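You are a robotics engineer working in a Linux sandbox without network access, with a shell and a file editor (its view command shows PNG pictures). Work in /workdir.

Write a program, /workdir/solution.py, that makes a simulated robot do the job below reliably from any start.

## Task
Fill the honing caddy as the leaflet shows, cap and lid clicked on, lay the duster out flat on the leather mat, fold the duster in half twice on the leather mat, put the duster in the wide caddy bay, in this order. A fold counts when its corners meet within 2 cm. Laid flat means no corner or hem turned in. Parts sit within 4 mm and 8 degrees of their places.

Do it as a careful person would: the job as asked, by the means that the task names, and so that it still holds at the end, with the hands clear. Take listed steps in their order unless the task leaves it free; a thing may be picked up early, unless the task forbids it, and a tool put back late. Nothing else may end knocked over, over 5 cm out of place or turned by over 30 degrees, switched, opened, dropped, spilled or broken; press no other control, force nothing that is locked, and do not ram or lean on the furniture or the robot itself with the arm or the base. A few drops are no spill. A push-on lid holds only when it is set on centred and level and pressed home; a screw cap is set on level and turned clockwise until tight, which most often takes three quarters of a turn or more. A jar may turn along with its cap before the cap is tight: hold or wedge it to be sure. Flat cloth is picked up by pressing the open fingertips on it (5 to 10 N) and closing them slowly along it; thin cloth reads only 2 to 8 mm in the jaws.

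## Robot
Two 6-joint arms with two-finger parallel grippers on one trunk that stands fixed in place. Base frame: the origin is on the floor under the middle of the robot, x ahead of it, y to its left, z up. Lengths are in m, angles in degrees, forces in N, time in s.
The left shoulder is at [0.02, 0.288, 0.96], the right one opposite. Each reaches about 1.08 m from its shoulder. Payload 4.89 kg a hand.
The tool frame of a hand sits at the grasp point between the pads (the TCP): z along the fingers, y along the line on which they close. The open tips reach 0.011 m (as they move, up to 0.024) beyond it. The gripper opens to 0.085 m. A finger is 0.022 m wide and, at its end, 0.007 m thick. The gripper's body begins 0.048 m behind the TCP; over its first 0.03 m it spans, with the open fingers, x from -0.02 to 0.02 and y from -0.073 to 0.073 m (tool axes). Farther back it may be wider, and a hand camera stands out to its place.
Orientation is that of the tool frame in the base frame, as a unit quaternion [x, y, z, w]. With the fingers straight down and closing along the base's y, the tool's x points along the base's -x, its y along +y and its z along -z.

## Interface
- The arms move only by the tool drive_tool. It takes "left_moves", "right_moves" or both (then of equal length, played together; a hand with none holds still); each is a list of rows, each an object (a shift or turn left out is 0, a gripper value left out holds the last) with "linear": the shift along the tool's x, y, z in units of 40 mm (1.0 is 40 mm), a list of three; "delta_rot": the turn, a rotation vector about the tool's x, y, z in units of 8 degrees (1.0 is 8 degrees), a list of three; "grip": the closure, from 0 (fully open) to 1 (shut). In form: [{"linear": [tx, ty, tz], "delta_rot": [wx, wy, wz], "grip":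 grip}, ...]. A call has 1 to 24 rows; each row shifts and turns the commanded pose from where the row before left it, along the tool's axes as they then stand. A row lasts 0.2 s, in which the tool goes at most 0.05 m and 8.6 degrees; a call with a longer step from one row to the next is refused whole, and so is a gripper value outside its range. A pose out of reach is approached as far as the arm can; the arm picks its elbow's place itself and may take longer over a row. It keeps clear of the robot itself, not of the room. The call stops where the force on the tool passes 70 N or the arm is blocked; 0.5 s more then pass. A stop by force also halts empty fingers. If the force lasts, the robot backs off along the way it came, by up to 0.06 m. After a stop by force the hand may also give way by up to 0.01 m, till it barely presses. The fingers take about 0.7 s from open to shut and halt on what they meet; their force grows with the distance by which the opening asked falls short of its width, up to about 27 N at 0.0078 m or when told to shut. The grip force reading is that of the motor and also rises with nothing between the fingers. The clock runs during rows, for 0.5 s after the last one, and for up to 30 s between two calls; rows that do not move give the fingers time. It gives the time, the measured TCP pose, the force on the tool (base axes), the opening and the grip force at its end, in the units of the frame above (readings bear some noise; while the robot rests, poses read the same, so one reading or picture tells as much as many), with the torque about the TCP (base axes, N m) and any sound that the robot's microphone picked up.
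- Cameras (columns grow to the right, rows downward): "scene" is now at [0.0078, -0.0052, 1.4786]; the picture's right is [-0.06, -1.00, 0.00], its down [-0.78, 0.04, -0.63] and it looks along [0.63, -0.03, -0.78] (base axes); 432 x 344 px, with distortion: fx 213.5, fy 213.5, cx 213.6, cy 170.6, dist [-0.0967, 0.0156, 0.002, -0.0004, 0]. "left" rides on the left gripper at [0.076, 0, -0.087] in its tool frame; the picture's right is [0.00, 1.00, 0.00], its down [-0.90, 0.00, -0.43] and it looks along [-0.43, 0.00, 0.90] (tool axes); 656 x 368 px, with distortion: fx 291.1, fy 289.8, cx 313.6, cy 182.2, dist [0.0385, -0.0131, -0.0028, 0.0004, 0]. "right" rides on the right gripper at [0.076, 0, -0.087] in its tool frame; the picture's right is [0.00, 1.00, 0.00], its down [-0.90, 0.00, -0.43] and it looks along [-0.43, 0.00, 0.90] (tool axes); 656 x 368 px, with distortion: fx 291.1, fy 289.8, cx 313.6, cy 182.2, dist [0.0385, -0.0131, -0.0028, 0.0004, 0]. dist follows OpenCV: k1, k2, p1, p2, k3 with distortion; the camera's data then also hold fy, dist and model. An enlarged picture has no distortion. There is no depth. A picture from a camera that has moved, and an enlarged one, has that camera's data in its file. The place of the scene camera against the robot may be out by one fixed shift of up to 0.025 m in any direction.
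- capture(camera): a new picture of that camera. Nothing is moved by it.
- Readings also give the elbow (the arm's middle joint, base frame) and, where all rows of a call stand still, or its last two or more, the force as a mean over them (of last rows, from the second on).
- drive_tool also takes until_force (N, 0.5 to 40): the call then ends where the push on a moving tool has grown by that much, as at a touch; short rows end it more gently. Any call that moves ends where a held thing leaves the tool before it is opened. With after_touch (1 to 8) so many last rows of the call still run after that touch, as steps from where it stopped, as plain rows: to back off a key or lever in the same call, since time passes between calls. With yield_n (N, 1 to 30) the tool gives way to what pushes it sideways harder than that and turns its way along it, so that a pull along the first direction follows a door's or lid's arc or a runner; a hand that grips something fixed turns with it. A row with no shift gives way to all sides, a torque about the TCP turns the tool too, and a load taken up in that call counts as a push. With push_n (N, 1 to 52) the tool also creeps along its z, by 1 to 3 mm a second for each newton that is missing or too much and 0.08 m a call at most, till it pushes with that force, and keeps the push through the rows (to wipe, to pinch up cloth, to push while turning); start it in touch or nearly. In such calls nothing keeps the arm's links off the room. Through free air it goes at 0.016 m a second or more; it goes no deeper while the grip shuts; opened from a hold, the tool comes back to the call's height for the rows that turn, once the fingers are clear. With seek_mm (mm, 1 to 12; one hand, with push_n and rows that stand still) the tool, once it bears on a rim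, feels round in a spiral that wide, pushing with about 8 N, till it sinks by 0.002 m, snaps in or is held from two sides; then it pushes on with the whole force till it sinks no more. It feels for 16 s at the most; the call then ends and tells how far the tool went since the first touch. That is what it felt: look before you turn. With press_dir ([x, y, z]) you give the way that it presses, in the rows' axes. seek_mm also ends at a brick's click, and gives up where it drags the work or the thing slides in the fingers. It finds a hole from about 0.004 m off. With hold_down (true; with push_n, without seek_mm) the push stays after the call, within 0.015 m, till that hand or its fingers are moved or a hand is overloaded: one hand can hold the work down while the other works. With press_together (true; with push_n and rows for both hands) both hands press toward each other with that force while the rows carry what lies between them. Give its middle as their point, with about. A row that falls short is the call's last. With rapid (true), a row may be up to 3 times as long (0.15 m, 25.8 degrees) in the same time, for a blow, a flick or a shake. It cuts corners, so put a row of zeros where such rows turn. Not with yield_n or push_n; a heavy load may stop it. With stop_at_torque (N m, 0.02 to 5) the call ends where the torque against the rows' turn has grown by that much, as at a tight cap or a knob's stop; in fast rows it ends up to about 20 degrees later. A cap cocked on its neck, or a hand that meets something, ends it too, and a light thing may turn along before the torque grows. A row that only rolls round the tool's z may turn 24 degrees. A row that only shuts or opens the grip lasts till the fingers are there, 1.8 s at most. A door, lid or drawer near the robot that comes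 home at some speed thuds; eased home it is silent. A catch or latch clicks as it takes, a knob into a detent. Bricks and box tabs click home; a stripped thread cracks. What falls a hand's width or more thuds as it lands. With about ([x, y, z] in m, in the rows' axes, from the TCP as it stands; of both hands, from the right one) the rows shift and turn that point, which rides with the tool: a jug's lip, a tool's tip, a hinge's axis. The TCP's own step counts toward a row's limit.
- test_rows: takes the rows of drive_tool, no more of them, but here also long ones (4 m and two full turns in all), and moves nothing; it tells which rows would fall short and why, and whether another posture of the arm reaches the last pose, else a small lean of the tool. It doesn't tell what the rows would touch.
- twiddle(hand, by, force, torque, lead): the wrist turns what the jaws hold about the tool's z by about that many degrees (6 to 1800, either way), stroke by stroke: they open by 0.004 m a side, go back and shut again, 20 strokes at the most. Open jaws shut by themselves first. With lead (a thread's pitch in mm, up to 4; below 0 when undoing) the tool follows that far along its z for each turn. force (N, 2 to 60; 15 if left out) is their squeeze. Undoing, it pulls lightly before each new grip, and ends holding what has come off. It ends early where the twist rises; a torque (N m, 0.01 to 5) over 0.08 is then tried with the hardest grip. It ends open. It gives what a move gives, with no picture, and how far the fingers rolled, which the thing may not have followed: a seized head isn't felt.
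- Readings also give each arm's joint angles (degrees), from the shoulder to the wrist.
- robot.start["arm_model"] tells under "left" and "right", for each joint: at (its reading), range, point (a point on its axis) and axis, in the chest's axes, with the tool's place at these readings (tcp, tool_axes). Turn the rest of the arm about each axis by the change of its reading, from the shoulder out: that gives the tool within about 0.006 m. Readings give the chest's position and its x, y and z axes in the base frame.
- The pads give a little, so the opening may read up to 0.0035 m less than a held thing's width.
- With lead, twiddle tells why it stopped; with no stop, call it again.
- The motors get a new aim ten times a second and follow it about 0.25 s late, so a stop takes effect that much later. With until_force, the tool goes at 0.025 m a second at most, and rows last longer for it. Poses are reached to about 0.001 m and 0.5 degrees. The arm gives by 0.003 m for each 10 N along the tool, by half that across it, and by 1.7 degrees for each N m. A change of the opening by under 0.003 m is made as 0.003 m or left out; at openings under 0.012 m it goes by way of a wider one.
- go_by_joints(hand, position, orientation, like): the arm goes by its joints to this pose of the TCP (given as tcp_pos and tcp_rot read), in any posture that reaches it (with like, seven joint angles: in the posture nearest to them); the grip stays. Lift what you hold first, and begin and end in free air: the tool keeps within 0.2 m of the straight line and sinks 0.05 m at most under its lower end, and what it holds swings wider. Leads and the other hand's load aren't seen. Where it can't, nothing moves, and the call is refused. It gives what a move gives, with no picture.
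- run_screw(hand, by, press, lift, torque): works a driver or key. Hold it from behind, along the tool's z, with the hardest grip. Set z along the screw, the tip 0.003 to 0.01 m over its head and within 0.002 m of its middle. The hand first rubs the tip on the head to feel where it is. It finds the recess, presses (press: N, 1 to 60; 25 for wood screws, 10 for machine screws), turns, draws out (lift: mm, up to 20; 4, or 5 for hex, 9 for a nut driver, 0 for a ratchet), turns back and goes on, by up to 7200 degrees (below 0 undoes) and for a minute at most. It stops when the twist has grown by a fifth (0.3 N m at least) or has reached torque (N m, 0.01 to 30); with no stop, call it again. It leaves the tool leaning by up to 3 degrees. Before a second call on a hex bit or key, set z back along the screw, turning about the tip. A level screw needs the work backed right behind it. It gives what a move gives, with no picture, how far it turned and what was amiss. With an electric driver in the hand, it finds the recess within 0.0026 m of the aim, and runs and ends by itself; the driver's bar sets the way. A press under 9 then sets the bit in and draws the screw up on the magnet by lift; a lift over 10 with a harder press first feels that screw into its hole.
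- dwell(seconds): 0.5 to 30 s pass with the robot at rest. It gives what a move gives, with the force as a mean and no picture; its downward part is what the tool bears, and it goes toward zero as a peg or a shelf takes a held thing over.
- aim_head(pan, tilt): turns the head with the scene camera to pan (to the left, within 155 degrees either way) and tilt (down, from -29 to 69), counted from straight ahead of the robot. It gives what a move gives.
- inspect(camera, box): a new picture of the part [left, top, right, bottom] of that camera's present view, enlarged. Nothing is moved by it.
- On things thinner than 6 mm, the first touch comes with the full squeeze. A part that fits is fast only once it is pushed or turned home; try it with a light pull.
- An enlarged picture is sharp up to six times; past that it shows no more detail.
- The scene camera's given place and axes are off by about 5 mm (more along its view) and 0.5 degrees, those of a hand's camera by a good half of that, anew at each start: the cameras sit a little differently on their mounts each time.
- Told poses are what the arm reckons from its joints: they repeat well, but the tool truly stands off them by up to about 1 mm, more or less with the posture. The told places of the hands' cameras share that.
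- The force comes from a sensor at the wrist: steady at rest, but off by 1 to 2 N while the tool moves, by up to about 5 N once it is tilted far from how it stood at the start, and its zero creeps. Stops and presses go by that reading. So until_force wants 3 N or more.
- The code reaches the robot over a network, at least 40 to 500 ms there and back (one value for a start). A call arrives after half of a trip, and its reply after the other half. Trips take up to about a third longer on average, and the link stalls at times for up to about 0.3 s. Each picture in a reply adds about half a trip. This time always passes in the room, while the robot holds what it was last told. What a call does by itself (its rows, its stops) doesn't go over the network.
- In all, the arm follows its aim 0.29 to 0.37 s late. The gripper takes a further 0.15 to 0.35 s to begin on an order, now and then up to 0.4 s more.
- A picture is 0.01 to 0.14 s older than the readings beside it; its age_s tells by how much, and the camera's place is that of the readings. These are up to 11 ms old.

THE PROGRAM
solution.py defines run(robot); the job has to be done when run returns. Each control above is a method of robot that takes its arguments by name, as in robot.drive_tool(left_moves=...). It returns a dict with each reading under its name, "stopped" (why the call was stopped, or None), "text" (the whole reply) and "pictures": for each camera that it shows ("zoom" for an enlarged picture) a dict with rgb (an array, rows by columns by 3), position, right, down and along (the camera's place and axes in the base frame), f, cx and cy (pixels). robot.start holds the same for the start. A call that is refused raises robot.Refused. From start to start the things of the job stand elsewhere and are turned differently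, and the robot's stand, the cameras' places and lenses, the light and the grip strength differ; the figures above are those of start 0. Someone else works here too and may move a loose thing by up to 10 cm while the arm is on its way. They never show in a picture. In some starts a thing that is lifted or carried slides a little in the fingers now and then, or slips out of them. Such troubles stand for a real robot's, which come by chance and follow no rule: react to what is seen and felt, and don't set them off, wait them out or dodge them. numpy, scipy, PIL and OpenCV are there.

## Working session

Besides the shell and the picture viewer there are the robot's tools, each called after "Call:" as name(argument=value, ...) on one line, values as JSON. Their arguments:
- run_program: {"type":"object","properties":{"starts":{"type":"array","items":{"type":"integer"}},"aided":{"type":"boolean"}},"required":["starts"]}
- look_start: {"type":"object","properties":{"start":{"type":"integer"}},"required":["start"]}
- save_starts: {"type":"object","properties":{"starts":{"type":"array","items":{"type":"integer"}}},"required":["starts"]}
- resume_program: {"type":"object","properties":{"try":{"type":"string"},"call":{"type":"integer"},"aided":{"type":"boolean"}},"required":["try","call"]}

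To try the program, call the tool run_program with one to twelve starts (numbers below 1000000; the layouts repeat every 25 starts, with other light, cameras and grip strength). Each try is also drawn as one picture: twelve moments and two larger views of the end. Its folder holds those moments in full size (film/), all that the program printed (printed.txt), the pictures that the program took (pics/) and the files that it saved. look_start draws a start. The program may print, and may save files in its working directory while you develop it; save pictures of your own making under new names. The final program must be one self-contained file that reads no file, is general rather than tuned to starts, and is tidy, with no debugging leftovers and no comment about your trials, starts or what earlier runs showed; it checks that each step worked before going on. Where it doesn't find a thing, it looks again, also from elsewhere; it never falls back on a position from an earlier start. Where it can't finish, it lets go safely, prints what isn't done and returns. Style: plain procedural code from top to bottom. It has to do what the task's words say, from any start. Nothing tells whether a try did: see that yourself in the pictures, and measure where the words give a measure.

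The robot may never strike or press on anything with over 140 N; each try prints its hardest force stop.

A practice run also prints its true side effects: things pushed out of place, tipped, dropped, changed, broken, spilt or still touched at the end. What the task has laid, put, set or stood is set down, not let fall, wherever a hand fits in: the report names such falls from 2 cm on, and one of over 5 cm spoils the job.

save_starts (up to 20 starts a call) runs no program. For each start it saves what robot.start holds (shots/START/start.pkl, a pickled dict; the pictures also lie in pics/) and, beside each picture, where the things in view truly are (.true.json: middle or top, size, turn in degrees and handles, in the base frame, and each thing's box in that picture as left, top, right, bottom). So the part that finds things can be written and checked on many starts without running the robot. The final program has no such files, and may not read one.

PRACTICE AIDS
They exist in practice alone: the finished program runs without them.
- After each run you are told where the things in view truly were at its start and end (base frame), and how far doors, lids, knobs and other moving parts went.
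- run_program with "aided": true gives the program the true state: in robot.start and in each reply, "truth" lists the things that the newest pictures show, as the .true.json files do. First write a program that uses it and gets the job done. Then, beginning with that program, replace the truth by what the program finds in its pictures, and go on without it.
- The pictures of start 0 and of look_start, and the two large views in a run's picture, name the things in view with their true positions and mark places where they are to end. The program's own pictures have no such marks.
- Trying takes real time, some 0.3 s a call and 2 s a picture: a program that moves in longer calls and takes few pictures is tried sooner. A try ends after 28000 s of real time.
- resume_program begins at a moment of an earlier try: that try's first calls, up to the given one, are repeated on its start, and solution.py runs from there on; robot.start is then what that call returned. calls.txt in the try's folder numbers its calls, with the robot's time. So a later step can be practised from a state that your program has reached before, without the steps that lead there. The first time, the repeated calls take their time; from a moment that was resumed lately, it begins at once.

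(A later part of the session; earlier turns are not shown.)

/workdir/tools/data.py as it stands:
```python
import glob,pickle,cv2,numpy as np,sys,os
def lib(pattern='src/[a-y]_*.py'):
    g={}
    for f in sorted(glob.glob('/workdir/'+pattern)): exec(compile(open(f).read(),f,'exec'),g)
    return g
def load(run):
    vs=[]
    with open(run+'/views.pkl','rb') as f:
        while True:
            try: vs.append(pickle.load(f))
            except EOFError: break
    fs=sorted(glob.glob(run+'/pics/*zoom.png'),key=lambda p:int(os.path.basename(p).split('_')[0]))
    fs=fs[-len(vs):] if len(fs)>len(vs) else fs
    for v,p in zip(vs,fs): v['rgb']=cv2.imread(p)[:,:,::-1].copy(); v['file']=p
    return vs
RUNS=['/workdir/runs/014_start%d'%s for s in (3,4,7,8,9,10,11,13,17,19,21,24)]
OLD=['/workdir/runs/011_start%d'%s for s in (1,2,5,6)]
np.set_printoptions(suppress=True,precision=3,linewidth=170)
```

```bash
cd /workdir; cat src/f_see.py src/g_survey.py
```

```text
# ---------------------------------------------------------------- finding things in pictures

LYING = [0.01, 0.01, 0, 0, 0, 8]


def clear_area(view):
    """1 where the hand's own fingers don't cover the picture."""
    if "clear" not in view:
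        view["clear"] = np.pad(np.ones(np.array(view["rgb"].shape[:2]) - 8, np.float32), 4)
        if view["camera"] != "scene":
            T, opening = view["hands"][view["camera"]]
            half, tip = opening / 2, tip_reach(opening)
            finger = np.array([(x, half + y, tip - z) for z, wide, out in ((0, 0.011, 0.007), (0.012, 0.009, 0.013), (0.06, 0.012, 0.016))
                               for x in (-wide, wide) for y in (0, out)])
            for side in (1, -1):
                ring = cv2.convexHull(project(view, apply(T, finger * [1, side, 1])).astype(np.int32))
                cv2.fillConvexPoly(view["clear"], ring, 0)
                cv2.polylines(view["clear"], [ring], True, 0, int(0.02 * view["f"]))
    return view["clear"]


def pixel_size(view, points):
    return ((points - view["pose"][:3, 3]) @ view["pose"][:3, 2]) / view["f"]


def in_sight(view, points, solids):
    toward = unit(view["pose"][:3, 3] - points)
    along = points[:, None] + np.arange(0.002, 0.13, 0.007)[:, None] * toward[:, None]
    hidden = (distances(solids, along.reshape(-1, 3)).reshape(len(points), -1) < -0.0008).any(1)
    return ~hidden & (sample(clear_area(view), project(view, points)) > 0.99)


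def outline(view, corners, count):
    """Points along the silhouette of a convex body, and the way out of it in the picture."""
    pixels = project(view, corners)
    ring = cv2.convexHull(pixels.astype(np.float32), returnPoints=False)[:, 0]
    ring = np.append(ring, ring[0])
    sides = np.diff(pixels[ring], axis=0)
    marks = np.concatenate([[0], np.cumsum(norm(sides) + 1e-6)])
    at = np.interp((np.arange(count) + 0.5) / count * marks[-1], marks, np.arange(len(ring)))
    k = at.astype(int)
    return corners[ring[k]] + (at % 1)[:, None] * np.diff(corners[ring], axis=0)[k], unit(sides[k, ::-1] * [1, -1])


def find_edges(view, pixels, normals, colour, reach):
    """How many pixels along each normal the colour ends, and how clear that edge is (0 to 1)."""
    offsets = np.arange(-int(reach) - 7, int(reach) + 8)
    lines = np.array([(pixels + side * normals[:, ::-1] * [1, -1])[:, None] + offsets[:, None] * normals[:, None]
                      for side in (-1.5, 0, 1.5)])
    inside = sample(mask(view, colour), lines).mean(0)
    change = ndimage.correlate1d(inside, np.array([1, 1, 1, 0.5, 0, -0.5, -1, -1, -1]) / 3.5, axis=1, mode="nearest")
    change *= ndimage.minimum_filter1d(sample(clear_area(view), lines[1]), 5, axis=1)
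    slope = norm(ndimage.gaussian_filter1d(sample(view["rgb"], lines).mean(0), 1.0, axis=1, order=1))
    found = offsets[np.argmax(change * (1 - 0.4 * (offsets / offsets[-1]) ** 2), axis=1)].astype(float)
    for width in (3.5, 2.5):
        weights = slope ** 4 * np.clip(width - np.abs(offsets - found[:, None]), 0, 1) + 1e-12
        found = weights @ offsets / weights.sum(1)
    return found, (change.max(1) > 0.5) * np.clip(weights.max(1) ** 0.25 / 6, 0, 1)


def nudged(T, middle, axes, twist):
    spin = Rotation.from_rotvec(axes @ np.radians(twist[3:])).as_matrix()
    return pose(middle + axes @ twist[:3] + spin @ (T[:3, 3] - middle), spin @ T[:3, :3])


def settle(misses, slack, start=0.0):
    """The twist within its slack that best zeroes misses(twist), which gives misses and their weights."""
    slack, twist = np.array(slack, float), np.zeros(len(slack)) + start
    free = np.flatnonzero(slack)
    first, weights = misses(twist)
    slopes = np.array([(misses(twist + 0.01 * slack * np.eye(len(slack))[k])[0] - first) * 100 for k in free]).T
    step = np.zeros(len(free))
    for scale in np.geomspace(max(2.0, np.abs(first[weights > 0]).max(initial=0)), 2.0, 6):
        trust = weights / (1 + ((first + slopes @ step) / scale) ** 2)
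        step = np.linalg.solve(slopes.T * trust @ slopes + np.eye(len(free)),
                               -slopes.T * trust @ first - twist[free] / slack[free])
    twist[free] += step * slack[free]
    return twist


def fit(job, views, name, T, slack, reach, axes=np.eye(3)):
    """Moves a thing till its outline lies on the edges in the pictures.

    Gives the pose, the share of its visible outline that matches, and how much outline was visible."""
    others, first, twist = things_as_solids(job, [name]), T, np.zeros(6)
    middle = apply(T, SHAPES[name]["middle"])
    for share in (1, 0.5, 0.2, 0):
        solids, marks = stack_solids(others + solids_of(name, T)), []
        for view, (corners, colour) in itertools.product(views, SHAPES[name]["pieces"]):
            size = pixel_size(view, apply(T, corners.mean(0)))
            if size * view["f"] < 0.04:
                continue
            points, normals = outline(view, apply(T, corners), 64 if corners is SHAPES[name]["pieces"][0][0] else 32)
            seen = in_sight(view, points, solids)
            if seen.sum() > 3:
                points, normals, pixels = points[seen], normals[seen], project(view, points[seen])
                found, clear = find_edges(view, pixels, normals, colour, max(share * reach, 0.002) / size)
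                lit = np.where(points[:, 2] < BENCH_HEIGHT + 0.005, 0.4, 1.0)
                blur = max(0.5, 0.003 * max(0.1, SHAPES[name]["span"]) / size)
                marks.append((view, points, normals, pixels + found[:, None] * normals, clear * lit, blur, lit))
        if not marks:
            return T, 0.0, 0.0
        back = inverse(T)

        def misses(twist):
            move = nudged(first, middle, axes, twist) @ back
            return (np.concatenate([((project(view, apply(move, points)) - edges) * normals).sum(1) / blur
                                    for view, points, normals, edges, _, blur, _ in marks]),
                    np.concatenate([mark[4] for mark in marks]))

        twist = settle(misses, slack, twist)
        T = nudged(first, middle, axes, twist)
    left, weights = misses(twist)
    match = np.average((np.abs(left) < 4) & (weights > 0), weights=np.concatenate([mark[6] for mark in marks]))
    return T, float(match), len(left) / 64


def guesses(job, view, name, axes, level):
    """Poses at which the thing's silhouette would cover a patch of its colour, each with a score."""
    corners, colour = SHAPES[name]["pieces"][0]
    seen = mask(view, colour) * clear_area(view)
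    patches, count = ndimage.label(cv2.medianBlur(seen, 5) > 0)
    lying = resting(name, axes, level * UP)
    key, margin = apply(lying, corners.mean(0)), max(0.003, 0.035 * SHAPES[name]["span"])
    yaws = [0] if SHAPES[name]["round"] and abs(axes[2, 2]) > 0.9 else range(0, 360, 10)
    seen = cv2.GaussianBlur(seen, (0, 0), 1.5)
    found = []
    for label in np.flatnonzero(np.bincount(patches.ravel())[1:] > 25) + 1:
        patch = np.argwhere(patches == label)[:, ::-1]
        spot = on_level(view, patch.mean(0), key[2])
        size = pixel_size(view, spot)
        if len(patch) * size ** 2 < (0.13 * SHAPES[name]["span"]) ** 2:
            continue
        patch = patch[np.all(patch % max(1, int(np.sqrt(len(patch) / 250))) == 0, axis=1)]
        if "bench" in job:
            patch = patch[within(job["bench"], FREE_TOP, on_level(view, patch, key[2]))]
        for yaw in yaws if len(patch) else ():
            T = pose(spot, turn(UP, yaw)) @ shifted(lying, -key)
            points, normals = outline(view, apply(T, corners), 40)
            ring = patch[:, None] + project(view, points) - project(view, spot)
            scores = (sample(seen, ring - margin / size * normals) - 0.7 * sample(seen, ring + margin / size * normals)).mean(1)
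            found.append((scores.max(), shifted(T, on_level(view, patch[scores.argmax()], key[2]) - spot)))
    return found


def overlaps(job, name, T, depth):
    if name in ("mat", "caddy"):
        return False
    middle, hull = SHAPES[name]["middle"], SHAPES[name]["hull"]
    filling = np.vstack([middle + share * (hull - middle) for share in (0, 0.35, 0.7, 1)])
    return distances(obstacles(job, [name, "duster"]), apply(T, filling)).min() < -depth


def search(job, views, name, ways=None, levels=None, hunch=None):
    """The pose of a thing that may be anywhere in these pictures, or None."""
    levels = levels or [job["bench"][2, 3] if "bench" in job else BENCH_HEIGHT]
    found = [guess for view in views for axes in ways or ways_to_lie(name)[:1] for level in levels
             for guess in guesses(job, view, name, axes, level)] + ([] if hunch is None else [(1, hunch)])
    tried, best, best_merit = [], None, 0.1
    for score, T in sorted(found, key=lambda guess: -guess[0]):
        if score < 0.35 or len(tried) == 8:
            break
        if any(norm(T[:3, 3] - other_T[:3, 3]) < 0.025 and norm(turn_between(T, other_T)) < 35 for other_T in tried):
            continue
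        if overlaps(job, name, T, 0.008):
            continue
        tried.append(T)
        T, match, seen = fit(job, views, name, T, [0.02, 0.02, 0, 0, 0, 15], 0.005 + 0.06 * SHAPES[name]["span"])
        merit = (match - 0.5) * np.sqrt(seen)
        if merit > best_merit and not overlaps(job, name, T, 0.003):
            best, best_merit = T, merit
    return best


def find_dots(job, view, caddy, reach):
    """The caddy's coloured dots that show in the picture: their numbers and their pixels."""
    places = apply(caddy, DOTS)
    steps = np.arange(-reach - 0.007, reach + 0.0071, 0.0004)
    grid = np.stack([*np.meshgrid(steps, steps), np.zeros((len(steps),) * 2)], -1)
    radii = norm(np.stack(np.meshgrid(*[np.arange(-17, 18) * 0.4] * 2), -1))
    disc, ring = (radii < 3.3) / (radii < 3.3).sum(), (abs(radii - 6.3) < 0.6) / (abs(radii - 6.3) < 0.6).sum()
    numbers, pixels = [], []
    for k in np.flatnonzero(in_sight(view, places, stack_solids(things_as_solids(job, ["caddy"]) + solids_of("caddy", caddy)))):
        patch = project(view, places[k] + grid)
        colour = list(GRADES.values())[k % 3]
        dot = sample(mask(view, "orange") if colour == "orange" else 1 - mask(view, "wood yellow orange"), patch)
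        clear = sample(clear_area(view), patch)
        scores = cv2.filter2D(dot * clear, -1, disc) - cv2.filter2D(np.maximum(dot, 1 - clear), -1, ring)
        scores[norm(grid) > reach] = 0
        if scores.max() < 0.8:
            continue
        centre = places[k] + grid[np.unravel_index(scores.argmax(), scores.shape)]
        rim = np.array([heading(angle) for angle in range(0, 360, 15)])
        spokes = np.arange(0.002, 0.0071, 0.0002)
        for _ in range(3):
            colours = sample(view["rgb"], project(view, centre + rim[:, None] * spokes[:, None]))
            slope = norm(ndimage.gaussian_filter1d(colours, 2.0, axis=1, order=1, mode="nearest")) ** 3 + 1e-9
            centre = centre + 2 * np.mean(rim * (slope @ spokes / slope.sum(1))[:, None], axis=0)
        numbers.append(int(k))
        pixels.append(project(view, centre))
    return numbers, np.reshape(pixels, (-1, 2))


def caddy_by_dots(job, view, caddy, slack, reach):
    """The caddy's pose refined by its dots, and how many of them were seen."""
    numbers, pixels = find_dots(job, view, caddy, reach)
    if not numbers:
        return caddy, 0
    middle, blur = apply(caddy, DOTS.mean(0)), max(0.3, 0.00015 / pixel_size(view, apply(caddy, DOTS[numbers[0]])))

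    def misses(twist):
        seen = project(view, apply(nudged(caddy, middle, np.eye(3), twist), DOTS[numbers]))
        return (seen - pixels).ravel() / blur, np.ones(pixels.size)

    twist = settle(misses, slack)
    return nudged(caddy, middle, np.eye(3), twist), int((norm(misses(twist)[0].reshape(-1, 2)) < 5).sum())


def finger_mark(views, side):
    """Where the bright band on an open finger seems to end, in the tool frame."""
    y, z = np.meshgrid(np.arange(-0.012, 0.012, 0.0001), np.arange(-0.022, 0.016, 0.0001))
    grid = (FINGER_MARK + np.dstack([0 * y, y, z])) * [1, side, 1]
    patch = np.mean([sample(view["rgb"], project(dict(view, pose=view["told"]), apply(view["hands"]["right"][0], grid)))
                     for view in views], axis=(0, 3))
    across = ndimage.gaussian_filter1d(patch[:60].mean(0), 4, order=1)
    edge = 15 + np.argmax(across[15:-53] - across[68:])
    band, pad = patch[:, edge + 8:edge + 30].mean(1), patch[:, edge - 15:edge - 6].mean(1)
    return grid[np.argmin(ndimage.gaussian_filter1d(band - pad, 6, order=1)), edge + 26]


def calibrate(job, wide_views, near_views):
    """How the camera truly sits on the hand, from the fingers and the caddy's dots; also the caddy's pose."""
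    caddy = job["things"]["caddy"]
    sightings = [(view, *find_dots(job, view, caddy, 0.013)) for view in wide_views + near_views]
    sightings = [sighting for sighting in sightings if len(sighting[1]) > 3]
    lens = {"pose": CAMERA_MOUNT, "f": 300.0, "centre": 0}
    fingers = project(lens, [finger_mark(wide_views, side) for side in (1, -1)])

    def misses(twist):
        error = nudged(np.eye(4), 0, np.eye(3), twist[:6])
        dots = apply(nudged(caddy, caddy[:3, 3], np.eye(3), twist[6:12]), DOTS)
        found = [project(dict(lens, pose=CAMERA_MOUNT @ error), [FINGER_MARK, FINGER_MARK * [1, -1, 1]]) - fingers]
        for (view, numbers, pixels), play in zip(sightings, twist[12:].reshape(-1, 6)):
            eye = view["told"] @ error @ nudged(np.eye(4), 0, np.eye(3), play)
            found.append(project(dict(view, pose=eye), dots[numbers]) - pixels)
        return np.vstack(found).ravel() / 0.25, np.ones(np.vstack(found).size)

    slack = [0.003] * 3 + [0.3] * 3 + [0.01, 0.01, 0.003, 0, 0, 2] + ([0.0003] * 3 + [0.03] * 3) * len(sightings)
    twist = settle(misses, slack)
    return nudged(np.eye(4), 0, np.eye(3), twist[:6]), nudged(caddy, caddy[:3, 3], np.eye(3), twist[6:12])


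# ---------------------------------------------------------------- looking round

REST = {"left": pose((0.33, 0.36, 1.03), tool_axes(-UP, (-1, 0, 0))),
        "right": pose((0.45, -0.6, 1.05), tool_axes(-UP, (-1, 0, 0)))}


def set_bench(job, mat, toward):
    """The mat lies square on the bench, which runs from it toward this bearing."""
    job["things"]["mat"] = job["bench"] = pose(mat[:3, 3], turn(UP, toward + wrap(bearing(mat[:, 0]) - toward, 90)))


def find_bench(job):
    """Finds the mat with the head's camera, and the side of it on which the caddy stands."""
    drive(job, {hand: [T] for hand, T in REST.items()})
    pan, tilt = job["now"]["head pan, tilt"]
    beside = np.array([(u, v, 0.02) for u in np.arange(0.18, 0.6, 0.01) for v in np.arange(-0.3, 0.05, 0.01)])
    for aside, down in ((0, 0), (20, 0), (-20, 0), (0, -15)):
        if aside or down:
            note(job, job["robot"].aim_head(pan=pan + aside, tilt=tilt + down))
        view = look(job, "scene")
        job["head"] = view["told"]
        mat = search(job, [view], "mat")
        if mat is not None:
            sides = [mat @ pose(axes=turn(UP, angle)) for angle in (0, 90, 180, 270)]
            wood = [sample(mask(view, "wood"), project(view, apply(side, beside))).mean() for side in sides]
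            if max(wood) > 0.25:
                set_bench(job, mat, bearing(sides[np.argmax(wood)][:, 0]))
                return True
    return False


def survey(job, places=(0, 0.22, 0.45, 0.68), slant=0.2):
    """Pictures of the bench top from above."""
    heap, bench = job["heap"], job["bench"]
    drive(job, {"right": [shifted(tcp(job, "right"), max(0.0, bench[2, 3] + 0.15 - tcp(job, "right")[2, 3]) * UP)]})
    job["heap"] = [block(bench, FREE_TOP[0], np.array(FREE_TOP[1]) + 0.11 * UP)]
    views = [go_and_look(job, "right", apply(bench, box_corners((u, -0.18, 0.02), (0.24, 0.22, 0.02))), 0.49,
                         slant * bench[:3, 1] - UP) for u in places]
    job["heap"] = heap
    return [view for view in views if view]


def move_caddy(job, caddy):
    """Notes a new pose of the caddy, and of all that sits in it."""
    move = caddy @ inverse(job["things"].setdefault("caddy", caddy))
    job["things"].update({name: move @ job["things"][name] for name in job["seated"]}, caddy=caddy)


def find_caddy(job, views):
    caddy = search(job, views, "caddy", hunch=job["things"].get("caddy"))
    if caddy is None:
        return False
    caddy, count = max((caddy_by_dots(job, view, caddy @ pose(axes=turn(UP, end)), [0.01, 0.01, 0, 0, 0, 2], 0.011)
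                        for view in views for end in (0, 180)), key=lambda found: found[1])
    if count >= 3:
        move_caddy(job, caddy)
    return count >= 3


def cloth_patch(view):
    """The largest patch of the duster's colour in the picture."""
    yellow = cv2.morphologyEx(mask(view, "yellow"), cv2.MORPH_OPEN, np.ones((3, 3)))
    patches, count = ndimage.label(cv2.morphologyEx(yellow, cv2.MORPH_CLOSE, np.ones((5, 5))))
    return ndimage.binary_fill_holes(patches == 1 + np.argmax(np.bincount(patches.ravel(), minlength=2)[1:]))


def note_heap(job, view):
    """Notes the room that the duster takes, strip by strip."""
    pixels = np.argwhere(cloth_patch(view))[::3, ::-1]
    points = apply(inverse(job["bench"]), on_level(view, pixels, job["bench"][2, 3] + 0.012))
    job["cloth near"] = points
    strips = [points[points[:, 1] // 0.03 == k] for k in np.unique(points[:, 1] // 0.03)]
    job["heap"] = [block(job["bench"], [*strip.min(0)[:2], 0], [*strip.max(0)[:2], 0.05]) for strip in strips]


def find_parts(job, views, fallen=()):
    """Looks for every part that isn't seated yet; those that may have fallen also in other ways and places."""
    loose = [name for name in SEATS if name not in job["seated"]]
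    for name in loose:
        T, match, seen = fit(job, views, name, job["things"][name], LYING, 0.005) if name in job["things"] else (None, 0, 1)
        if match > 0.8:
            job["things"][name] = T
        elif seen > 0.5:
            job["things"].pop(name, None)
    level = job["bench"][2, 3]
    for name in loose:
        if name not in job["things"]:
            T = None if name in fallen else search(job, views, name)
            if T is None:
                T = search(job, views, name, ways_to_lie(name), [level, level + 0.008, level + 0.03])
            if T is not None:
                job["things"][name] = T


def get_to_know(job):
    """Finds the bench, the caddy and the parts, and how the right hand's camera sits."""
    if not find_bench(job):
        return False
    along, back = job["bench"][:3, 0], job["bench"][:3, 1]
    for slant in (0.2, 0.35, 0.05):
        views = survey(job, slant=slant)
        if not find_caddy(job, views):
            continue
        dots = apply(job["things"]["caddy"], box_corners(DOTS.mean(0) + [-0.02, -0.015, 0], (0.075, 0.075, 0)))
        near = [go_and_look(job, "right", dots, 0.27, sight - UP, side)
                for sight, side in ((0.6 * back, -back), (0.6 * along, -along), (-0.1 * back, back - 0.3 * along))]
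        error, caddy = calibrate(job, views, [view for view in near if view])
        job["mount error"]["right"], job["things"]["caddy"] = error, caddy
        views = [dict(view, pose=view["told"] @ error) for view in views]
        rough = shifted(job["bench"], (caddy[2, 3] - job["bench"][2, 3]) * UP)
        rough = fit(job, views, "mat", rough, [0.03, 0.03, 0, 0, 0, 3], 0.05)[0]
        mat = search(job, views, "mat", levels=[caddy[2, 3]], hunch=rough)
        if mat is not None:
            set_bench(job, mat, bearing(along))
            note_heap(job, views[0])
            find_parts(job, views)
            if all(name in job["things"] for name in SEATS):
                return True
    return bool(job["heap"])
```

```bash
cd /workdir; cat src/h_plan.py src/d_colour.py; cat dev/hook.py dev/full.py
```

```text
# ---------------------------------------------------------------- choosing grasps

TAKING_ROOM, LEAVING_ROOM = 0.012, 0.005


@functools.lru_cache(maxsize=None)
def grasps(name):
    """Ways to hold a part: the tool's pose in the part's frame, the width held and how awkward it is."""
    kind, found = SHAPES[name]["kind"], []

    def add(width, x, z, tilt, cost, frame=np.eye(4)):
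        for roll in (0, 180):
            axes = turn([0, 1, 0], tilt) @ tool_axes(-UP, heading(roll))
            found.append((frame @ pose([x, 0, z], axes) @ pose((0.011 - tip_reach(width)) * UP), width, cost))

    for tilt in (0, 12, 22, 30, 37, 45, 52, 60, 70, 80, 90, 105, 120, 135):
        corner = 0.011 * np.abs(heading(tilt)).sum()
        if kind == "bench stone" and tilt <= 60:
            for x in (0, 0.018, -0.018, 0.034):
                add(0.014, x, 0.0245 + corner, tilt, tilt / 30 + 50 * abs(x))
            if tilt == 45:
                add(0.042, 0.034, corner - 0.005, tilt, 5, pose(0.021 * UP, turn([1, 0, 0], 90)))
        elif kind in ("slip stone", "brush"):
            for z in (0.061, 0.048) if tilt < 90 else (0.04,):
                add(0.013, corner - 0.0045 if tilt > 25 else 0, z, tilt, abs(tilt - 45) / 20 + 60 * (0.061 - z) if tilt < 90 else tilt / 45)
        elif SHAPES[name]["round"] and tilt <= 70:
            width = 2 * SHAPES[name]["solids"][0][0]
            add(width, 0, {"bottle": 0.037, "pot": 0.0245, "cap": 0.004, "lid": 0.002}[kind] + corner, tilt, tilt / 20)
            if kind == "cap" and tilt == 45:
                add(width, corner - 0.007, 0.014, tilt, 5)
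    return sorted(found, key=lambda grasp: grasp[2])


@functools.lru_cache(maxsize=None)
def symmetries(name):
    kind, middle = SHAPES[name]["kind"], SHAPES[name]["middle"]
    step = 5 if SHAPES[name]["round"] else 180 if kind == "bench stone" else 90
    return [pose(middle, turn(UP, spin) @ turn([1, 0, 0], flip)) @ pose(-middle)
            for flip in ((0, 180) if "stone" in kind else (0,)) for spin in range(0, 360, step)]


def posture_cost(T, opening, solids, heap, limit=np.inf):
    """How ill the right arm stands with the tool at T; infinite where it can't get there from above."""
    joints = solve_arm("right", T)
    if joints is None or T[2, 2] > -0.15:
        return np.inf
    cost = max(0, 45 - joints[2]) / 12 + abs(joints[5]) / 200
    if cost >= limit or solve_arm("right", shifted(T, 0.06 * UP)) is None:
        return np.inf
    balls = arm_balls("right", joints, opening)
    room = distances(solids, balls[:, :3]) - 1.1 * balls[:, 3]
    if room.min() < 0.0008:
        return np.inf
    if heap is not None:
        cost += 200 * max(0.0, 0.015 - distance_to(heap, balls))
    return cost + 0.012 / (room[balls[:, 3] > 0].min() + 0.002)


def best_hold(job, name, T, grasp, spare, twist=0):
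    """The cost of the easiest of the like ways to have this grasp on a part at T, and the part's pose for it.

    With a twist, the closing fingers turn the part by that much where it stands."""
    solids, heap = obstacles(job, [name, "duster"]), stack_solids(job["heap"]) if job["heap"] else None
    least, best = np.inf, T
    for S in symmetries(name):
        turned = T @ S
        if twist:
            turned = nudged(turned, apply(turned @ grasp[0], 0.013 * UP), np.eye(3), np.array([0, 0, 0, 0, 0, twist]))
            if overlaps(job, name, turned, 0.001):
                continue
        cost = posture_cost(turned @ grasp[0], grasp[1] + spare, solids, heap, least)
        if cost < least:
            least, best = cost, turned
    return least, best


def takings(job, name, T, room=TAKING_ROOM):
    """The grasps with which a part can be taken where it lies: cost, grasp, the part's pose and the opening."""
    for twists in ((0,), (20, -20), (35, -35))[:3 if SHAPES[name]["kind"] == "bench stone" else 1]:
        found = []
        for grasp, twist in itertools.product(grasps(name), twists):
            if grasp[2] < min([option[0] for option in found], default=np.inf) + 2.5:
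                spare = room + 0.0006 * abs(twist)
                cost, held = best_hold(job, name, T, grasp, spare, twist)
                found.append((cost + grasp[2], grasp, held, grasp[1] + spare))
        if min(option[0] for option in found) < 7:
            break
    return sorted([option for option in found if option[0] < np.inf], key=lambda option: option[0])


def plan_carry(job, name, options, end):
    """The easiest of these ways to take a part that also sets it down at the end pose, or None."""
    best = None
    for taking, grasp, first, opening in options:
        if best is None or taking + 0.5 < best["cost"]:
            leaving, last = best_hold(job, name, end, grasp, LEAVING_ROOM)
            if taking + leaving < (best["cost"] if best else np.inf):
                best = {"cost": taking + leaving, "grasp": grasp[0], "width": grasp[1], "opening": opening, "from": first, "to": last}
    return best


def free_spots(job, name):
    """Roomy places on the bare bench or the mat, the handiest first."""
    grid = apply(job["bench"], [(u, v, 0) for u in np.arange(-0.1, 0.7, 0.02) for v in np.arange(-0.3, 0.09, 0.02)])
    high = distances(obstacles(job, [name]), grid + 0.06 * UP)
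    low = distances(stack_solids(things_as_solids(job, [name, "mat"]) + job["heap"]), grid + 0.005 * UP)
    inset = 0.153 - np.abs(apply(inverse(job["things"]["mat"]), grid)[:, :2]).max(1)
    reach = norm((grid - ARM_BASE)[:, :2])
    costs = norm(grid - job["things"][name][:3, 3]) + 1.5 * reach + 8 * np.maximum(0.085 - low, 0)
    fit_for_it = (high > 0.05) & (low > 0.055) & (np.abs(inset) > 0.05) & (reach < 0.92)
    chosen = []
    for spot in (grid + 0.003 * UP * (inset > 0)[:, None])[fit_for_it][np.argsort(costs[fit_for_it])]:
        if all(norm(spot - other_spot) > 0.07 for other_spot in chosen):
            chosen.append(spot)
    return chosen[:4]


def seat_of(job, name):
    holder, place = SEATS[name]
    return job["things"][holder] @ pose(np.array(place) / 1000)


def plan_aside(job, name):
    """A carry that sets a part down as it stands, on a free spot within easy reach."""
    options, axes = takings(job, name, job["things"][name]), job["things"][name][:3, :3]
    plans = (plan_carry(job, name, options, resting(name, axes, spot)) for spot in free_spots(job, name))
    return next(filter(None, plans), None)


def plan_step(job, name):
    """The next carry of a part, and whether it ends in the seat; if not, it ends where a new grasp will do."""
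    options, seat = takings(job, name, job["things"][name]), seat_of(job, name)
    direct = plan_carry(job, name, options, seat)
    if not options or (direct and direct["cost"] < 11):
        return direct, True
    for spot, axes in itertools.product(free_spots(job, name), ways_to_lie(name)):
        detours = []
        for yaw in [0] if SHAPES[name]["round"] and axes[2, 2] > 0.9 else range(0, 360, 30):
            halfway = resting(name, turn(UP, yaw) @ axes, spot)
            first = plan_carry(job, name, options, halfway)
            second = first and plan_carry(job, name, takings(job, name, halfway), seat)
            if second and (direct is None or second["cost"] < direct["cost"] - 3):
                detours.append((0.3 * first["cost"] + second["cost"], first))
        if detours:
            return min(detours, key=lambda detour: detour[0])[1], False
    return direct, True


# ---------------------------------------------------------------- colours

# Ranges of hue, depth of colour and brightness, all counted from the bench's own paint.
COLOURS = {
    "grey": (33, 100, 0.07, 0.27, -2.0, 0.25),
    "white": (-5, 52, 0.07, 0.27, -0.15, 2.0),
    "orange": (-44, -22, 0.53, 1.2, -1.1, 1.0),
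    "red": (-14, 15, 0.65, 3.0, -2.0, 1.0),
    "blue": (98, 140, 0.28, 2.0, -1.5, 0.6),
    "green": (-178, -135, 0.18, 1.0, -2.0, 0.2),
    "paste": (-142, -100, 0.22, 1.0, -2.0, 0.5),
    "label": (-142, -70, 0.09, 0.35, -1.5, 1.0),
    "steel": (-12, 110, 0.065, 0.3, -2.0, 2.0),
    "yellow": (-88, -52, 0.42, 3.0, -3.0, 1.2),
    "wood": (-56, -31, 0.25, 1.0, -3.0, 1.0),
    "leather": (-31, -5, 0.24, 0.7, -1.6, 0.0),
}
GLARE = (25, 0.15, 1.0)
PALETTE = np.array([(0, 0, 0), (0.43, -0.19, -0.6), (0.345, -0.335, 0)])


def tints(rgb):
    levels = np.log(cv2.GaussianBlur(rgb.astype(np.float32), (0, 0), 1.0) + 4)
    return np.dstack([levels[..., 0] - levels[..., 1], levels[..., 2] - levels[..., 1], levels.mean(2)])


def bench_paint(rgb):
    """The tint of the green bench top in a picture that also shows the mat and the caddy."""
    tint = tints(rgb).reshape(-1, 3)
    low, cell = np.array([-0.5, -0.9, 2.4]), np.array([0.015, 0.015, 0.1])
    counts = np.histogramdd((tint - low) / cell, [np.arange(size) - 0.5 for size in (90, 80, 36)])[0]
    counts = np.log(ndimage.gaussian_filter(counts, 1.0) + 0.1)
    paints = np.mgrid[-0.35:0.15:0.01, -0.35:0.15:0.01, 3.6:5.3:0.1].reshape(3, -1).T
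    merit = sum(ndimage.map_coordinates(counts, ((paints + offset - low) / cell).T, order=1) for offset in PALETTE)
    paint = paints[np.argmax(merit)]
    for _ in range(3):
        paint = np.median(tint[np.all(np.abs(tint - paint) < (0.04, 0.04, 0.5), axis=1)], axis=0)
    return paint


def mask(view, colour):
    """1 where the picture has this colour, or one of these colours, and 0 elsewhere."""
    if "hues" not in view:
        tint = tints(view["rgb"]) - view["paint"].astype(np.float32)
        view["hues"] = np.dstack([np.degrees(np.arctan2(tint[..., 1], tint[..., 0])),
                                  np.hypot(tint[..., 0], tint[..., 1]), tint[..., 2]])
        view["hues"][view["rgb"].min(2) > 225] = GLARE
    if colour not in view:
        ranges = [np.array(COLOURS[name], float) for name in colour.split()]
        view[colour] = np.any([cv2.inRange(view["hues"], r[::2].copy(), r[1::2].copy()) for r in ranges], axis=0).astype(np.float32)
    return view[colour]


def sample(image, pixels):
    flat = np.asarray(pixels, np.float32).reshape(-1, np.shape(pixels)[-2], 2)
    values = [cv2.remap(image, flat[k:k + 30000], None, cv2.INTER_LINEAR) for k in range(0, len(flat), 30000)]
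    return np.concatenate(values).reshape(np.shape(pixels)[:-1] + image.shape[2:])


# ---- development hooks
import pickle, time, sys, traceback
np.set_printoptions(suppress=True, precision=1, linewidth=200)
_t0 = time.time(); _depth = [0]; _R = []
def log(*a):
    with open('log.txt', 'a') as f: print('#%d' % (_R[0].n if _R else 0), ' ' * _depth[0] + ' '.join(str(x) for x in a), file=f)
def mm(v): return (np.array(v) * 1000).round(1)
class Spy:
    def __init__(self, robot):
        self.r = robot; self.start = robot.start; self.Refused = robot.Refused; self.truth = {}; self.n = 0; self.see(robot.start); _R[:] = [self]
        if len(self.start.get('pictures') or {}) < 3:
            self.start = dict(robot.dwell(seconds=0.5)); self.start['pictures'] = {c: robot.capture(camera=c)['pictures'][c] for c in ('scene', 'left', 'right')}
    def see(self, reply):
        for t in reply.get('truth') or []: self.truth[t['name']] = t
    def __getattr__(self, name):
        def call(**k):
            self.n += 1
            r = getattr(self.r, name)(**k); self.see(r)
            extra = [l for l in r['text'].split('\n') if l and not l.startswith(('time', 'left_', 'right_', 'chest', 'head', 'left joints', 'right joints', 'taken')) and 'times; it has' not in l]
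            extra = ' | '.join(extra).replace("the force on the tool changed by as much as was asked; the commanded pose now lies on the row's line, as far along as the tool got", 'touch').replace('; the commanded pose is now the measured one', '')[:250]
            if name != 'inspect':
                hs = [h for h in ('left', 'right') if h + '_moves' in k]
                log('.', r.get('time'), {a: b for a, b in k.items() if 'moves' not in a and b}, *['%s%d %s F%s g%.1f' % (h[0], len(k[h + '_moves']), mm(r[h + '_tcp_pos']), np.array(r[h + '_contact_force']), 1000 * r[h + '_finger_gap']) for h in hs], ('!! ' + extra) if extra else '')
            return r
        return call
_look = look
def look(job, camera, points=None, margin=1.1):
    v = _look(job, camera, points, margin)
    r = job['robot']; v['n'] = r.n
    with open('views.pkl', 'ab') as f:
        pickle.dump(dict({k: x for k, x in v.items() if k in ('camera', 'f', 'centre', 'told', 'pose', 'hands', 'n', 'paint')}, truth=dict(r.truth), by=[sys._getframe(k).f_code.co_name for k in (1, 2)],
                         job={k: (dict(x) if isinstance(x, dict) else x) for k, x in job.items() if k not in ('robot', 'now', 'heard')}, now={k: x for k, x in job['now'].items() if k not in ('pictures', 'truth', 'arm_model')}), f)
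    return v
def traced(name, show=None):
    if name not in globals(): return
    f = globals()[name]
    def g(*a, **k):
        if show is None: log('>', name, *[x for x in a if isinstance(x, str)])
        _depth[0] += 1; t = time.process_time()
        try: r = f(*a, **k)
        finally: _depth[0] -= 1
        try: log('<', name, show(r, *a, **k) if show else (r if isinstance(r, (bool, np.bool_, str, type(None))) else 'ok'), '(%.0fs cpu)' % (time.process_time() - t) if time.process_time() - t > 2 else '')
        except Exception as e: log('< show failed', name, repr(e))
        return r
    globals()[name] = g
def _tl(T): j = solve_arm('right', T, 0); return '%d/b%d/r%d' % (np.degrees(np.arccos(-T[2, 2].clip(-1, 1))) + .5, j[2], j[5])
def _d(A, B): return '%s %s' % (mm(B[:3, 3] - A[:3, 3]), A[:3, :3] @ turn_between(A, B))
for _n in ('seat_part', 'take', 'insert', 'press_on', 'set_down', 'swing_caddy', 'fetch_early', 'survey', 'find_bench', 'get_to_know', 'find_caddy', 'put_aside', 'check_seat', 'check_caddy', 'lay_out', 'fold', 'stow', 'spread'): traced(_n)
traced('plan_step', lambda r, *a: r[0] and '%s cost %.1f %s -> %s' % (r[1], r[0]['cost'], _tl(r[0]['from'] @ r[0]['grasp']), _tl(r[0]['to'] @ r[0]['grasp'])))
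_NAMES = {'brush': 'brass wire brush', 'bottle': 'honing oil bottle', 'pot': 'polishing paste pot', 'cap': 'nozzle cap', 'lid': 'paste pot lid', 'caddy': 'honing caddy', 'mat': 'leather mat'}
def _off(job, name, T):
    t = job['robot'].truth.get(_NAMES.get(name, name))
    return 'TRUE off %s tilt %s' % (mm(t['centre'] - apply(T, SHAPES[name]['middle'])), t['tilt']) if t else ''
traced('held_as_seen', lambda r, job, view, name, held: _d(held, r) + _off(job, name, tcp(job, 'right') @ held))
_has = held_as_seen
def held_as_seen(job, view, name, held):
    with open('held.pkl', 'ab') as f: pickle.dump((view['n'], name, held), f)
    return _has(job, view, name, held)
traced('caddy_by_dots', lambda r, job, view, c, *a: '%d dots %s' % (r[1], _d(c @ pose(DOTS.mean(0)), r[0] @ pose(DOTS.mean(0)))))
traced('calibrate', lambda r, *a: '%s z %.1f' % (_d(np.eye(4), r[0]), r[1][2, 3] * 1000))
traced('find_parts', lambda r, job, *a: 'missing %s' % [n for n in SEATS if n not in job['things']])
_fit = fit
def fit(job, views, name, T, *a, **k):
    r = _fit(job, views, name, T, *a, **k); by = sys._getframe(1).f_code.co_name
    if by not in ('search', 'find_parts'): log('fit', by, name, _d(T, r[0]), 'match %.2f seen %.2f' % r[1:])
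    return r
_travel = travel
def travel(*a, **k):
    r = _travel(*a, **k)
    if not r: log('!! travel failed', a[1], mm(a[2][:3, 3]))
    return r
_run = run
def run(robot):
    robot = Spy(robot)
    try: (globals().get('experiment') or _run)(robot)
    except Exception: print(traceback.format_exc()[-700:]); log(traceback.format_exc())
    print('calls', robot.n, 'real', round(time.time() - _t0), 'cpu', round(time.process_time()))
_fill = fill_caddy
def fill_caddy(job):
    r = _fill(job); log('CADDY', r, 'real', round(time.time() - _t0)); return True
```

```bash
cd /workdir; for s in 62 63 66; do echo == $s; awk '/> seat_part brush/{f=1} f{print} /CADDY/{exit}' runs/050_start$s/log.txt | cut -c1-170 | head -40; done; cat tools/pic.py
```

```text
== 62
#153 > seat_part brush
#153  < plan_step True cost 5.5 20/b27/r138 -> 70/b75/r141 
#153  > take brush
#154   . 257.2 {'rapid': True} r11 [ 885.9 -510.3  827.7] F[ 0.  -0.2 -0.3] g24.8 
#155  < take None 
#155  > survey
#156   . 259.2 {} r2 [ 885.9 -509.9  889. ] F[-0.4  0.  -0.2] g24.8 
#157   . 263.2 {'rapid': True} r16 [ 495.6  -63.4 1140.6] F[-0.3 -0.2 -0.4] g85.1 
#159   . 265.6 {'rapid': True} r5 [ 651.2 -218.5 1140.9] F[-0.2  0.  -0.1] g85.1 
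#161   . 267.8 {'rapid': True} r5 [ 813.8 -380.4 1140. ] F[ 0.2 -0.1 -0.1] g85.1 
#163   . 270.1 {'rapid': True} r5 [ 887.9 -531.1 1123.1] F[ 0.6  0.7 -0.6] g85.1 
#164  < survey ok 
#164  > find_caddy
#164   < caddy_by_dots 0 dots [0. 0. 0.] [0. 0. 0.] 
#164   < caddy_by_dots 0 dots [0. 0. 0.] [0. 0. 0.] 
#164   < caddy_by_dots 0 dots [0. 0. 0.] [0. 0. 0.] 
#164   < caddy_by_dots 0 dots [0. 0. 0.] [0. 0. 0.] 
#164   < caddy_by_dots 2 dots [0.7 0.2 0. ] [ 0.   0.  -0.3] 
#164   < caddy_by_dots 0 dots [0. 0. 0.] [0. 0. 0.] 
#164   < caddy_by_dots 3 dots [0.  0.1 0. ] [0. 0. 0.] 
#164   < caddy_by_dots 0 dots [0. 0. 0.] [0. 0. 0.] 
#164  < find_caddy True 
#164  < find_parts missing [] (2s cpu)
#164  < plan_step True cost 5.5 20/b27/r138 -> 70/b75/r141 
#164  > take brush
#165   . 277.4 {'rapid': True} r16 [ 885.6 -509.1  827.4] F[ 0.   0.1 -0.5] g25.5 
#166  < take None 
#166  > survey
#167   . 279.1 {} r2 [ 885.8 -508.9  890. ] F[-0.4  0.1 -0.3] g25.5 
#168   . 283.2 {'rapid': True} r16 [ 448.2 -111.9 1129.4] F[ 0.2  0.2 -0.3] g85.1 
#170   . 285.6 {'rapid': True} r5 [ 602.3 -267.6 1126.4] F[ 0.5 -0.1 -0.4] g85.1 
#172   . 288.0 {'rapid': True} r5 [ 765.6 -429.2 1127. ] F[ 0.4 -0.5 -0.6] g85.1 
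#174   . 290.4 {'rapid': True} r5 [ 886.  -583.  1117.1] F[ 0.3  0.1 -0.2] g85.1 
#175  < survey ok 
#175  > find_caddy
#175   < caddy_by_dots 0 dots [0. 0. 0.] [0. 0. 0.] 
#175   < caddy_by_dots 0 dots [0. 0. 0.] [0. 0. 0.] 
#175   < caddy_by_dots 0 dots [0. 0. 0.] [0. 0. 0.] 
#175   < caddy_by_dots 0 dots [0. 0. 0.] [0. 0. 0.] 
#175   < caddy_by_dots 3 dots [-0.2  0.1  0. ] [0. 0. 0.] 
== 63
#125 > seat_part brush
#125  < plan_step True cost 4.8 20/b34/r134 -> 70/b71/r140 
#125  > take brush
#126   . 208.4 {'rapid': True} r22 [ 865.6 -589.1  829.9] F[ 0.4 -0.2  0.2] g24.8 
#127  < take None 
#127  > survey
#128   . 209.9 {} r2 [ 866.3 -588.9  891.6] F[ 0.9  0.2 -0.6] g24.8 
#129   . 214.0 {'rapid': True} r16 [ 497.7 -131.4 1141.3] F[ 0.7 -0.2 -0.6] g85.3 
#131   . 216.1 {'rapid': True} r5 [ 651.6 -290.8 1141.8] F[ 0.6 -0.3 -0.6] g85.3 
#133   . 218.1 {'rapid': True} r5 [ 813.  -451.9 1143.5] F[ 0.2 -0.1 -0.2] g85.3 
#135   . 220.2 {'rapid': True} r5 [ 886.2 -598.4 1124.7] F[ 0.2  0.3 -0.3] g85.3 
#136  < survey ok 
#136  > find_caddy
#136   < caddy_by_dots 0 dots [0. 0. 0.] [0. 0. 0.] 
#136   < caddy_by_dots 0 dots [0. 0. 0.] [0. 0. 0.] 
#136   < caddy_by_dots 0 dots [0. 0. 0.] [0. 0. 0.] 
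#136   < caddy_by_dots 0 dots [0. 0. 0.] [0. 0. 0.] 
#136   < caddy_by_dots 0 dots [0. 0. 0.] [0. 0. 0.] 
#136   < caddy_by_dots 3 dots [-0.1  0.4  0. ] [0. 0. 0.] 
#136   < caddy_by_dots 0 dots [0. 0. 0.] [0. 0. 0.] 
#136   < caddy_by_dots 2 dots [0.4 0.8 0. ] [ 0.   0.  -0.3] 
#136  < find_caddy True 
#136  < find_parts missing [] 
#136  < plan_step True cost 4.8 20/b34/r134 -> 70/b71/r140 
#136  > take brush
#137   . 227.1 {'rapid': True} r16 [ 866.4 -590.2  830. ] F[ 0.7 -0.4  0.2] g25.6 
#138  < take None 
#138  > survey
#139   . 228.6 {} r2 [ 866.7 -589.8  891.1] F[ 0.3 -0.1 -0.5] g25.6 
#140   . 232.6 {'rapid': True} r16 [ 445.8 -182.9 1127.3] F[ 0.5  0.  -0.2] g85.3 
#142   . 234.7 {'rapid': True} r5 [ 602.2 -339.4 1126.7] F[ 0.   0.1 -0.3] g85.3 
#144   . 236.8 {'rapid': True} r5 [ 764.9 -501.6 1128.4] F[ 0.7 -0.3 -0.3] g85.3 
#146   . 238.6 {'rapid': True} r4 [ 843.7 -639.7 1105.3] F[ 0.   0.  -0.5] g85.3 
#147  < survey ok 
#147  > find_caddy
#147   < caddy_by_dots 0 dots [0. 0. 0.] [0. 0. 0.] 
#147   < caddy_by_dots 0 dots [0. 0. 0.] [0. 0. 0.] 
#147   < caddy_by_dots 0 dots [0. 0. 0.] [0. 0. 0.] 
#147   < caddy_by_dots 0 dots [0. 0. 0.] [0. 0. 0.] 
#147   < caddy_by_dots 3 dots [-0.1  0.5  0. ] [ 0.  0. -0.] 
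== 66
#129 > seat_part brush
#129  < plan_step True cost 5.9 20/b30/r124 -> 70/b70/r146 
#129  > take brush
#130   . 212.7 {'rapid': True} r9 [ 898.4 -515.6  829. ] F[-0.4  1.   0. ] g24.8 
#131  < take None 
#131  > survey
#132   . 214.3 {} r2 [ 898.3 -515.8  889.8] F[-0.4  0.6 -0.1] g24.8 
#133   . 218.2 {'rapid': True} r15 [ 494.5  -66.5 1142. ] F[0.  0.1 0.3] g84.8 
#135   . 220.3 {'rapid': True} r5 [ 651.5 -221.4 1141.6] F[-0.4  0.6  0.3] g84.8 
#137   . 222.5 {'rapid': True} r5 [ 813.6 -382.7 1140.7] F[-0.2  0.3  0.6] g84.8 
#139   . 224.7 {'rapid': True} r5 [ 886.8 -534.1 1124.2] F[0.3 0.2 0.7] g84.8 
#140  < survey ok 
#140  > find_caddy
#140   < caddy_by_dots 0 dots [0. 0. 0.] [0. 0. 0.] 
#140   < caddy_by_dots 0 dots [0. 0. 0.] [0. 0. 0.] 
#140   < caddy_by_dots 0 dots [0. 0. 0.] [0. 0. 0.] 
#140   < caddy_by_dots 0 dots [0. 0. 0.] [0. 0. 0.] 
#140   < caddy_by_dots 3 dots [0.  0.4 0. ] [ 0.   0.  -0.1] 
#140   < caddy_by_dots 0 dots [0. 0. 0.] [0. 0. 0.] 
#140   < caddy_by_dots 3 dots [-0.3  0.2  0. ] [ 0.   0.  -0.1] 
#140   < caddy_by_dots 0 dots [0. 0. 0.] [0. 0. 0.] 
#140  < find_caddy True 
#140  < find_parts missing [] 
#140  < plan_step True cost 6.0 20/b29/r124 -> 70/b70/r146 
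#140  > take brush
#141   . 231.3 {'rapid': True} r15 [ 898.5 -515.1  829. ] F[-0.4  0.5  0.6] g24.4 
#142  < take None 
#142  > survey
#143   . 233.0 {} r2 [ 897.5 -516.   889.9] F[-0.5  0.5 -0.2] g24.4 
#144   . 237.1 {'rapid': True} r15 [ 447.  -113.8 1128.1] F[ 0.5 -0.2  0.4] g85.2 
#146   . 239.2 {'rapid': True} r5 [ 602.  -270.1 1126.2] F[-0.3  0.4  0.8] g85.2 
#148   . 241.4 {'rapid': True} r5 [ 766.2 -431.7 1126.2] F[-0.1  0.5  0.4] g85.2 
#150   . 243.6 {'rapid': True} r5 [ 884.8 -586.6 1118.2] F[0.6 0.3 0.6] g85.2 
#151  < survey ok 
#151  > find_caddy
#151   < caddy_by_dots 0 dots [0. 0. 0.] [0. 0. 0.] 
#151   < caddy_by_dots 0 dots [0. 0. 0.] [0. 0. 0.] 
#151   < caddy_by_dots 0 dots [0. 0. 0.] [0. 0. 0.] 
#151   < caddy_by_dots 0 dots [0. 0. 0.] [0. 0. 0.] 
#151   < caddy_by_dots 3 dots [-0.1  0.3  0. ] [ 0.   0.  -0.1] 
import sys; sys.path.insert(0,'/workdir/tools')
from data import *
# pic.py cols height run sel... ; sel = call number or name of the calling function
os.system("rm -f /workdir/pics/m1.png"); ims=[]; c,H=int(sys.argv[1]),int(sys.argv[2]); W=H*16//9+2
for a in sys.argv[3:]:
    if a[0]=='0' and '_' in a or 'start' in a: vs=load('/workdir/runs/'+a); run=a; continue
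    for v in vs:
        if str(v['n']) in a.split(',') or set(a.split(','))&set(v['by']) or a=='all':
            im=v['rgb'][:,:,::-1]; im=cv2.resize(im,(int(im.shape[1]*H/im.shape[0]),H),interpolation=cv2.INTER_AREA); im=np.pad(im,((0,0),(0,W-im.shape[1]),(0,0)))
            cv2.putText(im,'%s #%d'%(run[4:],v['n']),(3,13),0,.45,(255,255,255),1); ims.append(im)
while len(ims)%c: ims.append(0*ims[0])
cv2.imwrite('/workdir/pics/m1.png',np.vstack([np.hstack(ims[k:k+c]) for k in range(0,len(ims),c)]))
```

```bash
cd /workdir; python tools/pic.py 2 330 050_start62 155 050_start63 127 050_start66 131 050_start64 take | head; cat tools/data.py; python - <<'E'
import cv2
im=cv2.imread('/workdir/pics/m1.png'); cv2.imwrite('/workdir/pics/m1.png', im[:660])
E
```

```text
import glob,pickle,cv2,numpy as np,sys,os
def lib(pattern='src/[a-y]_*.py'):
    g={}
    for f in sorted(glob.glob('/workdir/'+pattern)): exec(compile(open(f).read(),f,'exec'),g)
    return g
def load(run):
    vs=[]
    with open(run+'/views.pkl','rb') as f:
        while True:
            try: vs.append(pickle.load(f))
            except EOFError: break
    fs=sorted(glob.glob(run+'/pics/*zoom.png'),key=lambda p:int(os.path.basename(p).split('_')[0]))
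    fs=fs[-len(vs):] if len(fs)>len(vs) else fs
    for v,p in zip(vs,fs): v['rgb']=cv2.imread(p)[:,:,::-1].copy(); v['file']=p
    return vs
RUNS=['/workdir/runs/014_start%d'%s for s in (3,4,7,8,9,10,11,13,17,19,21,24)]
OLD=['/workdir/runs/011_start%d'%s for s in (1,2,5,6)]
np.set_printoptions(suppress=True,precision=3,linewidth=170)
```

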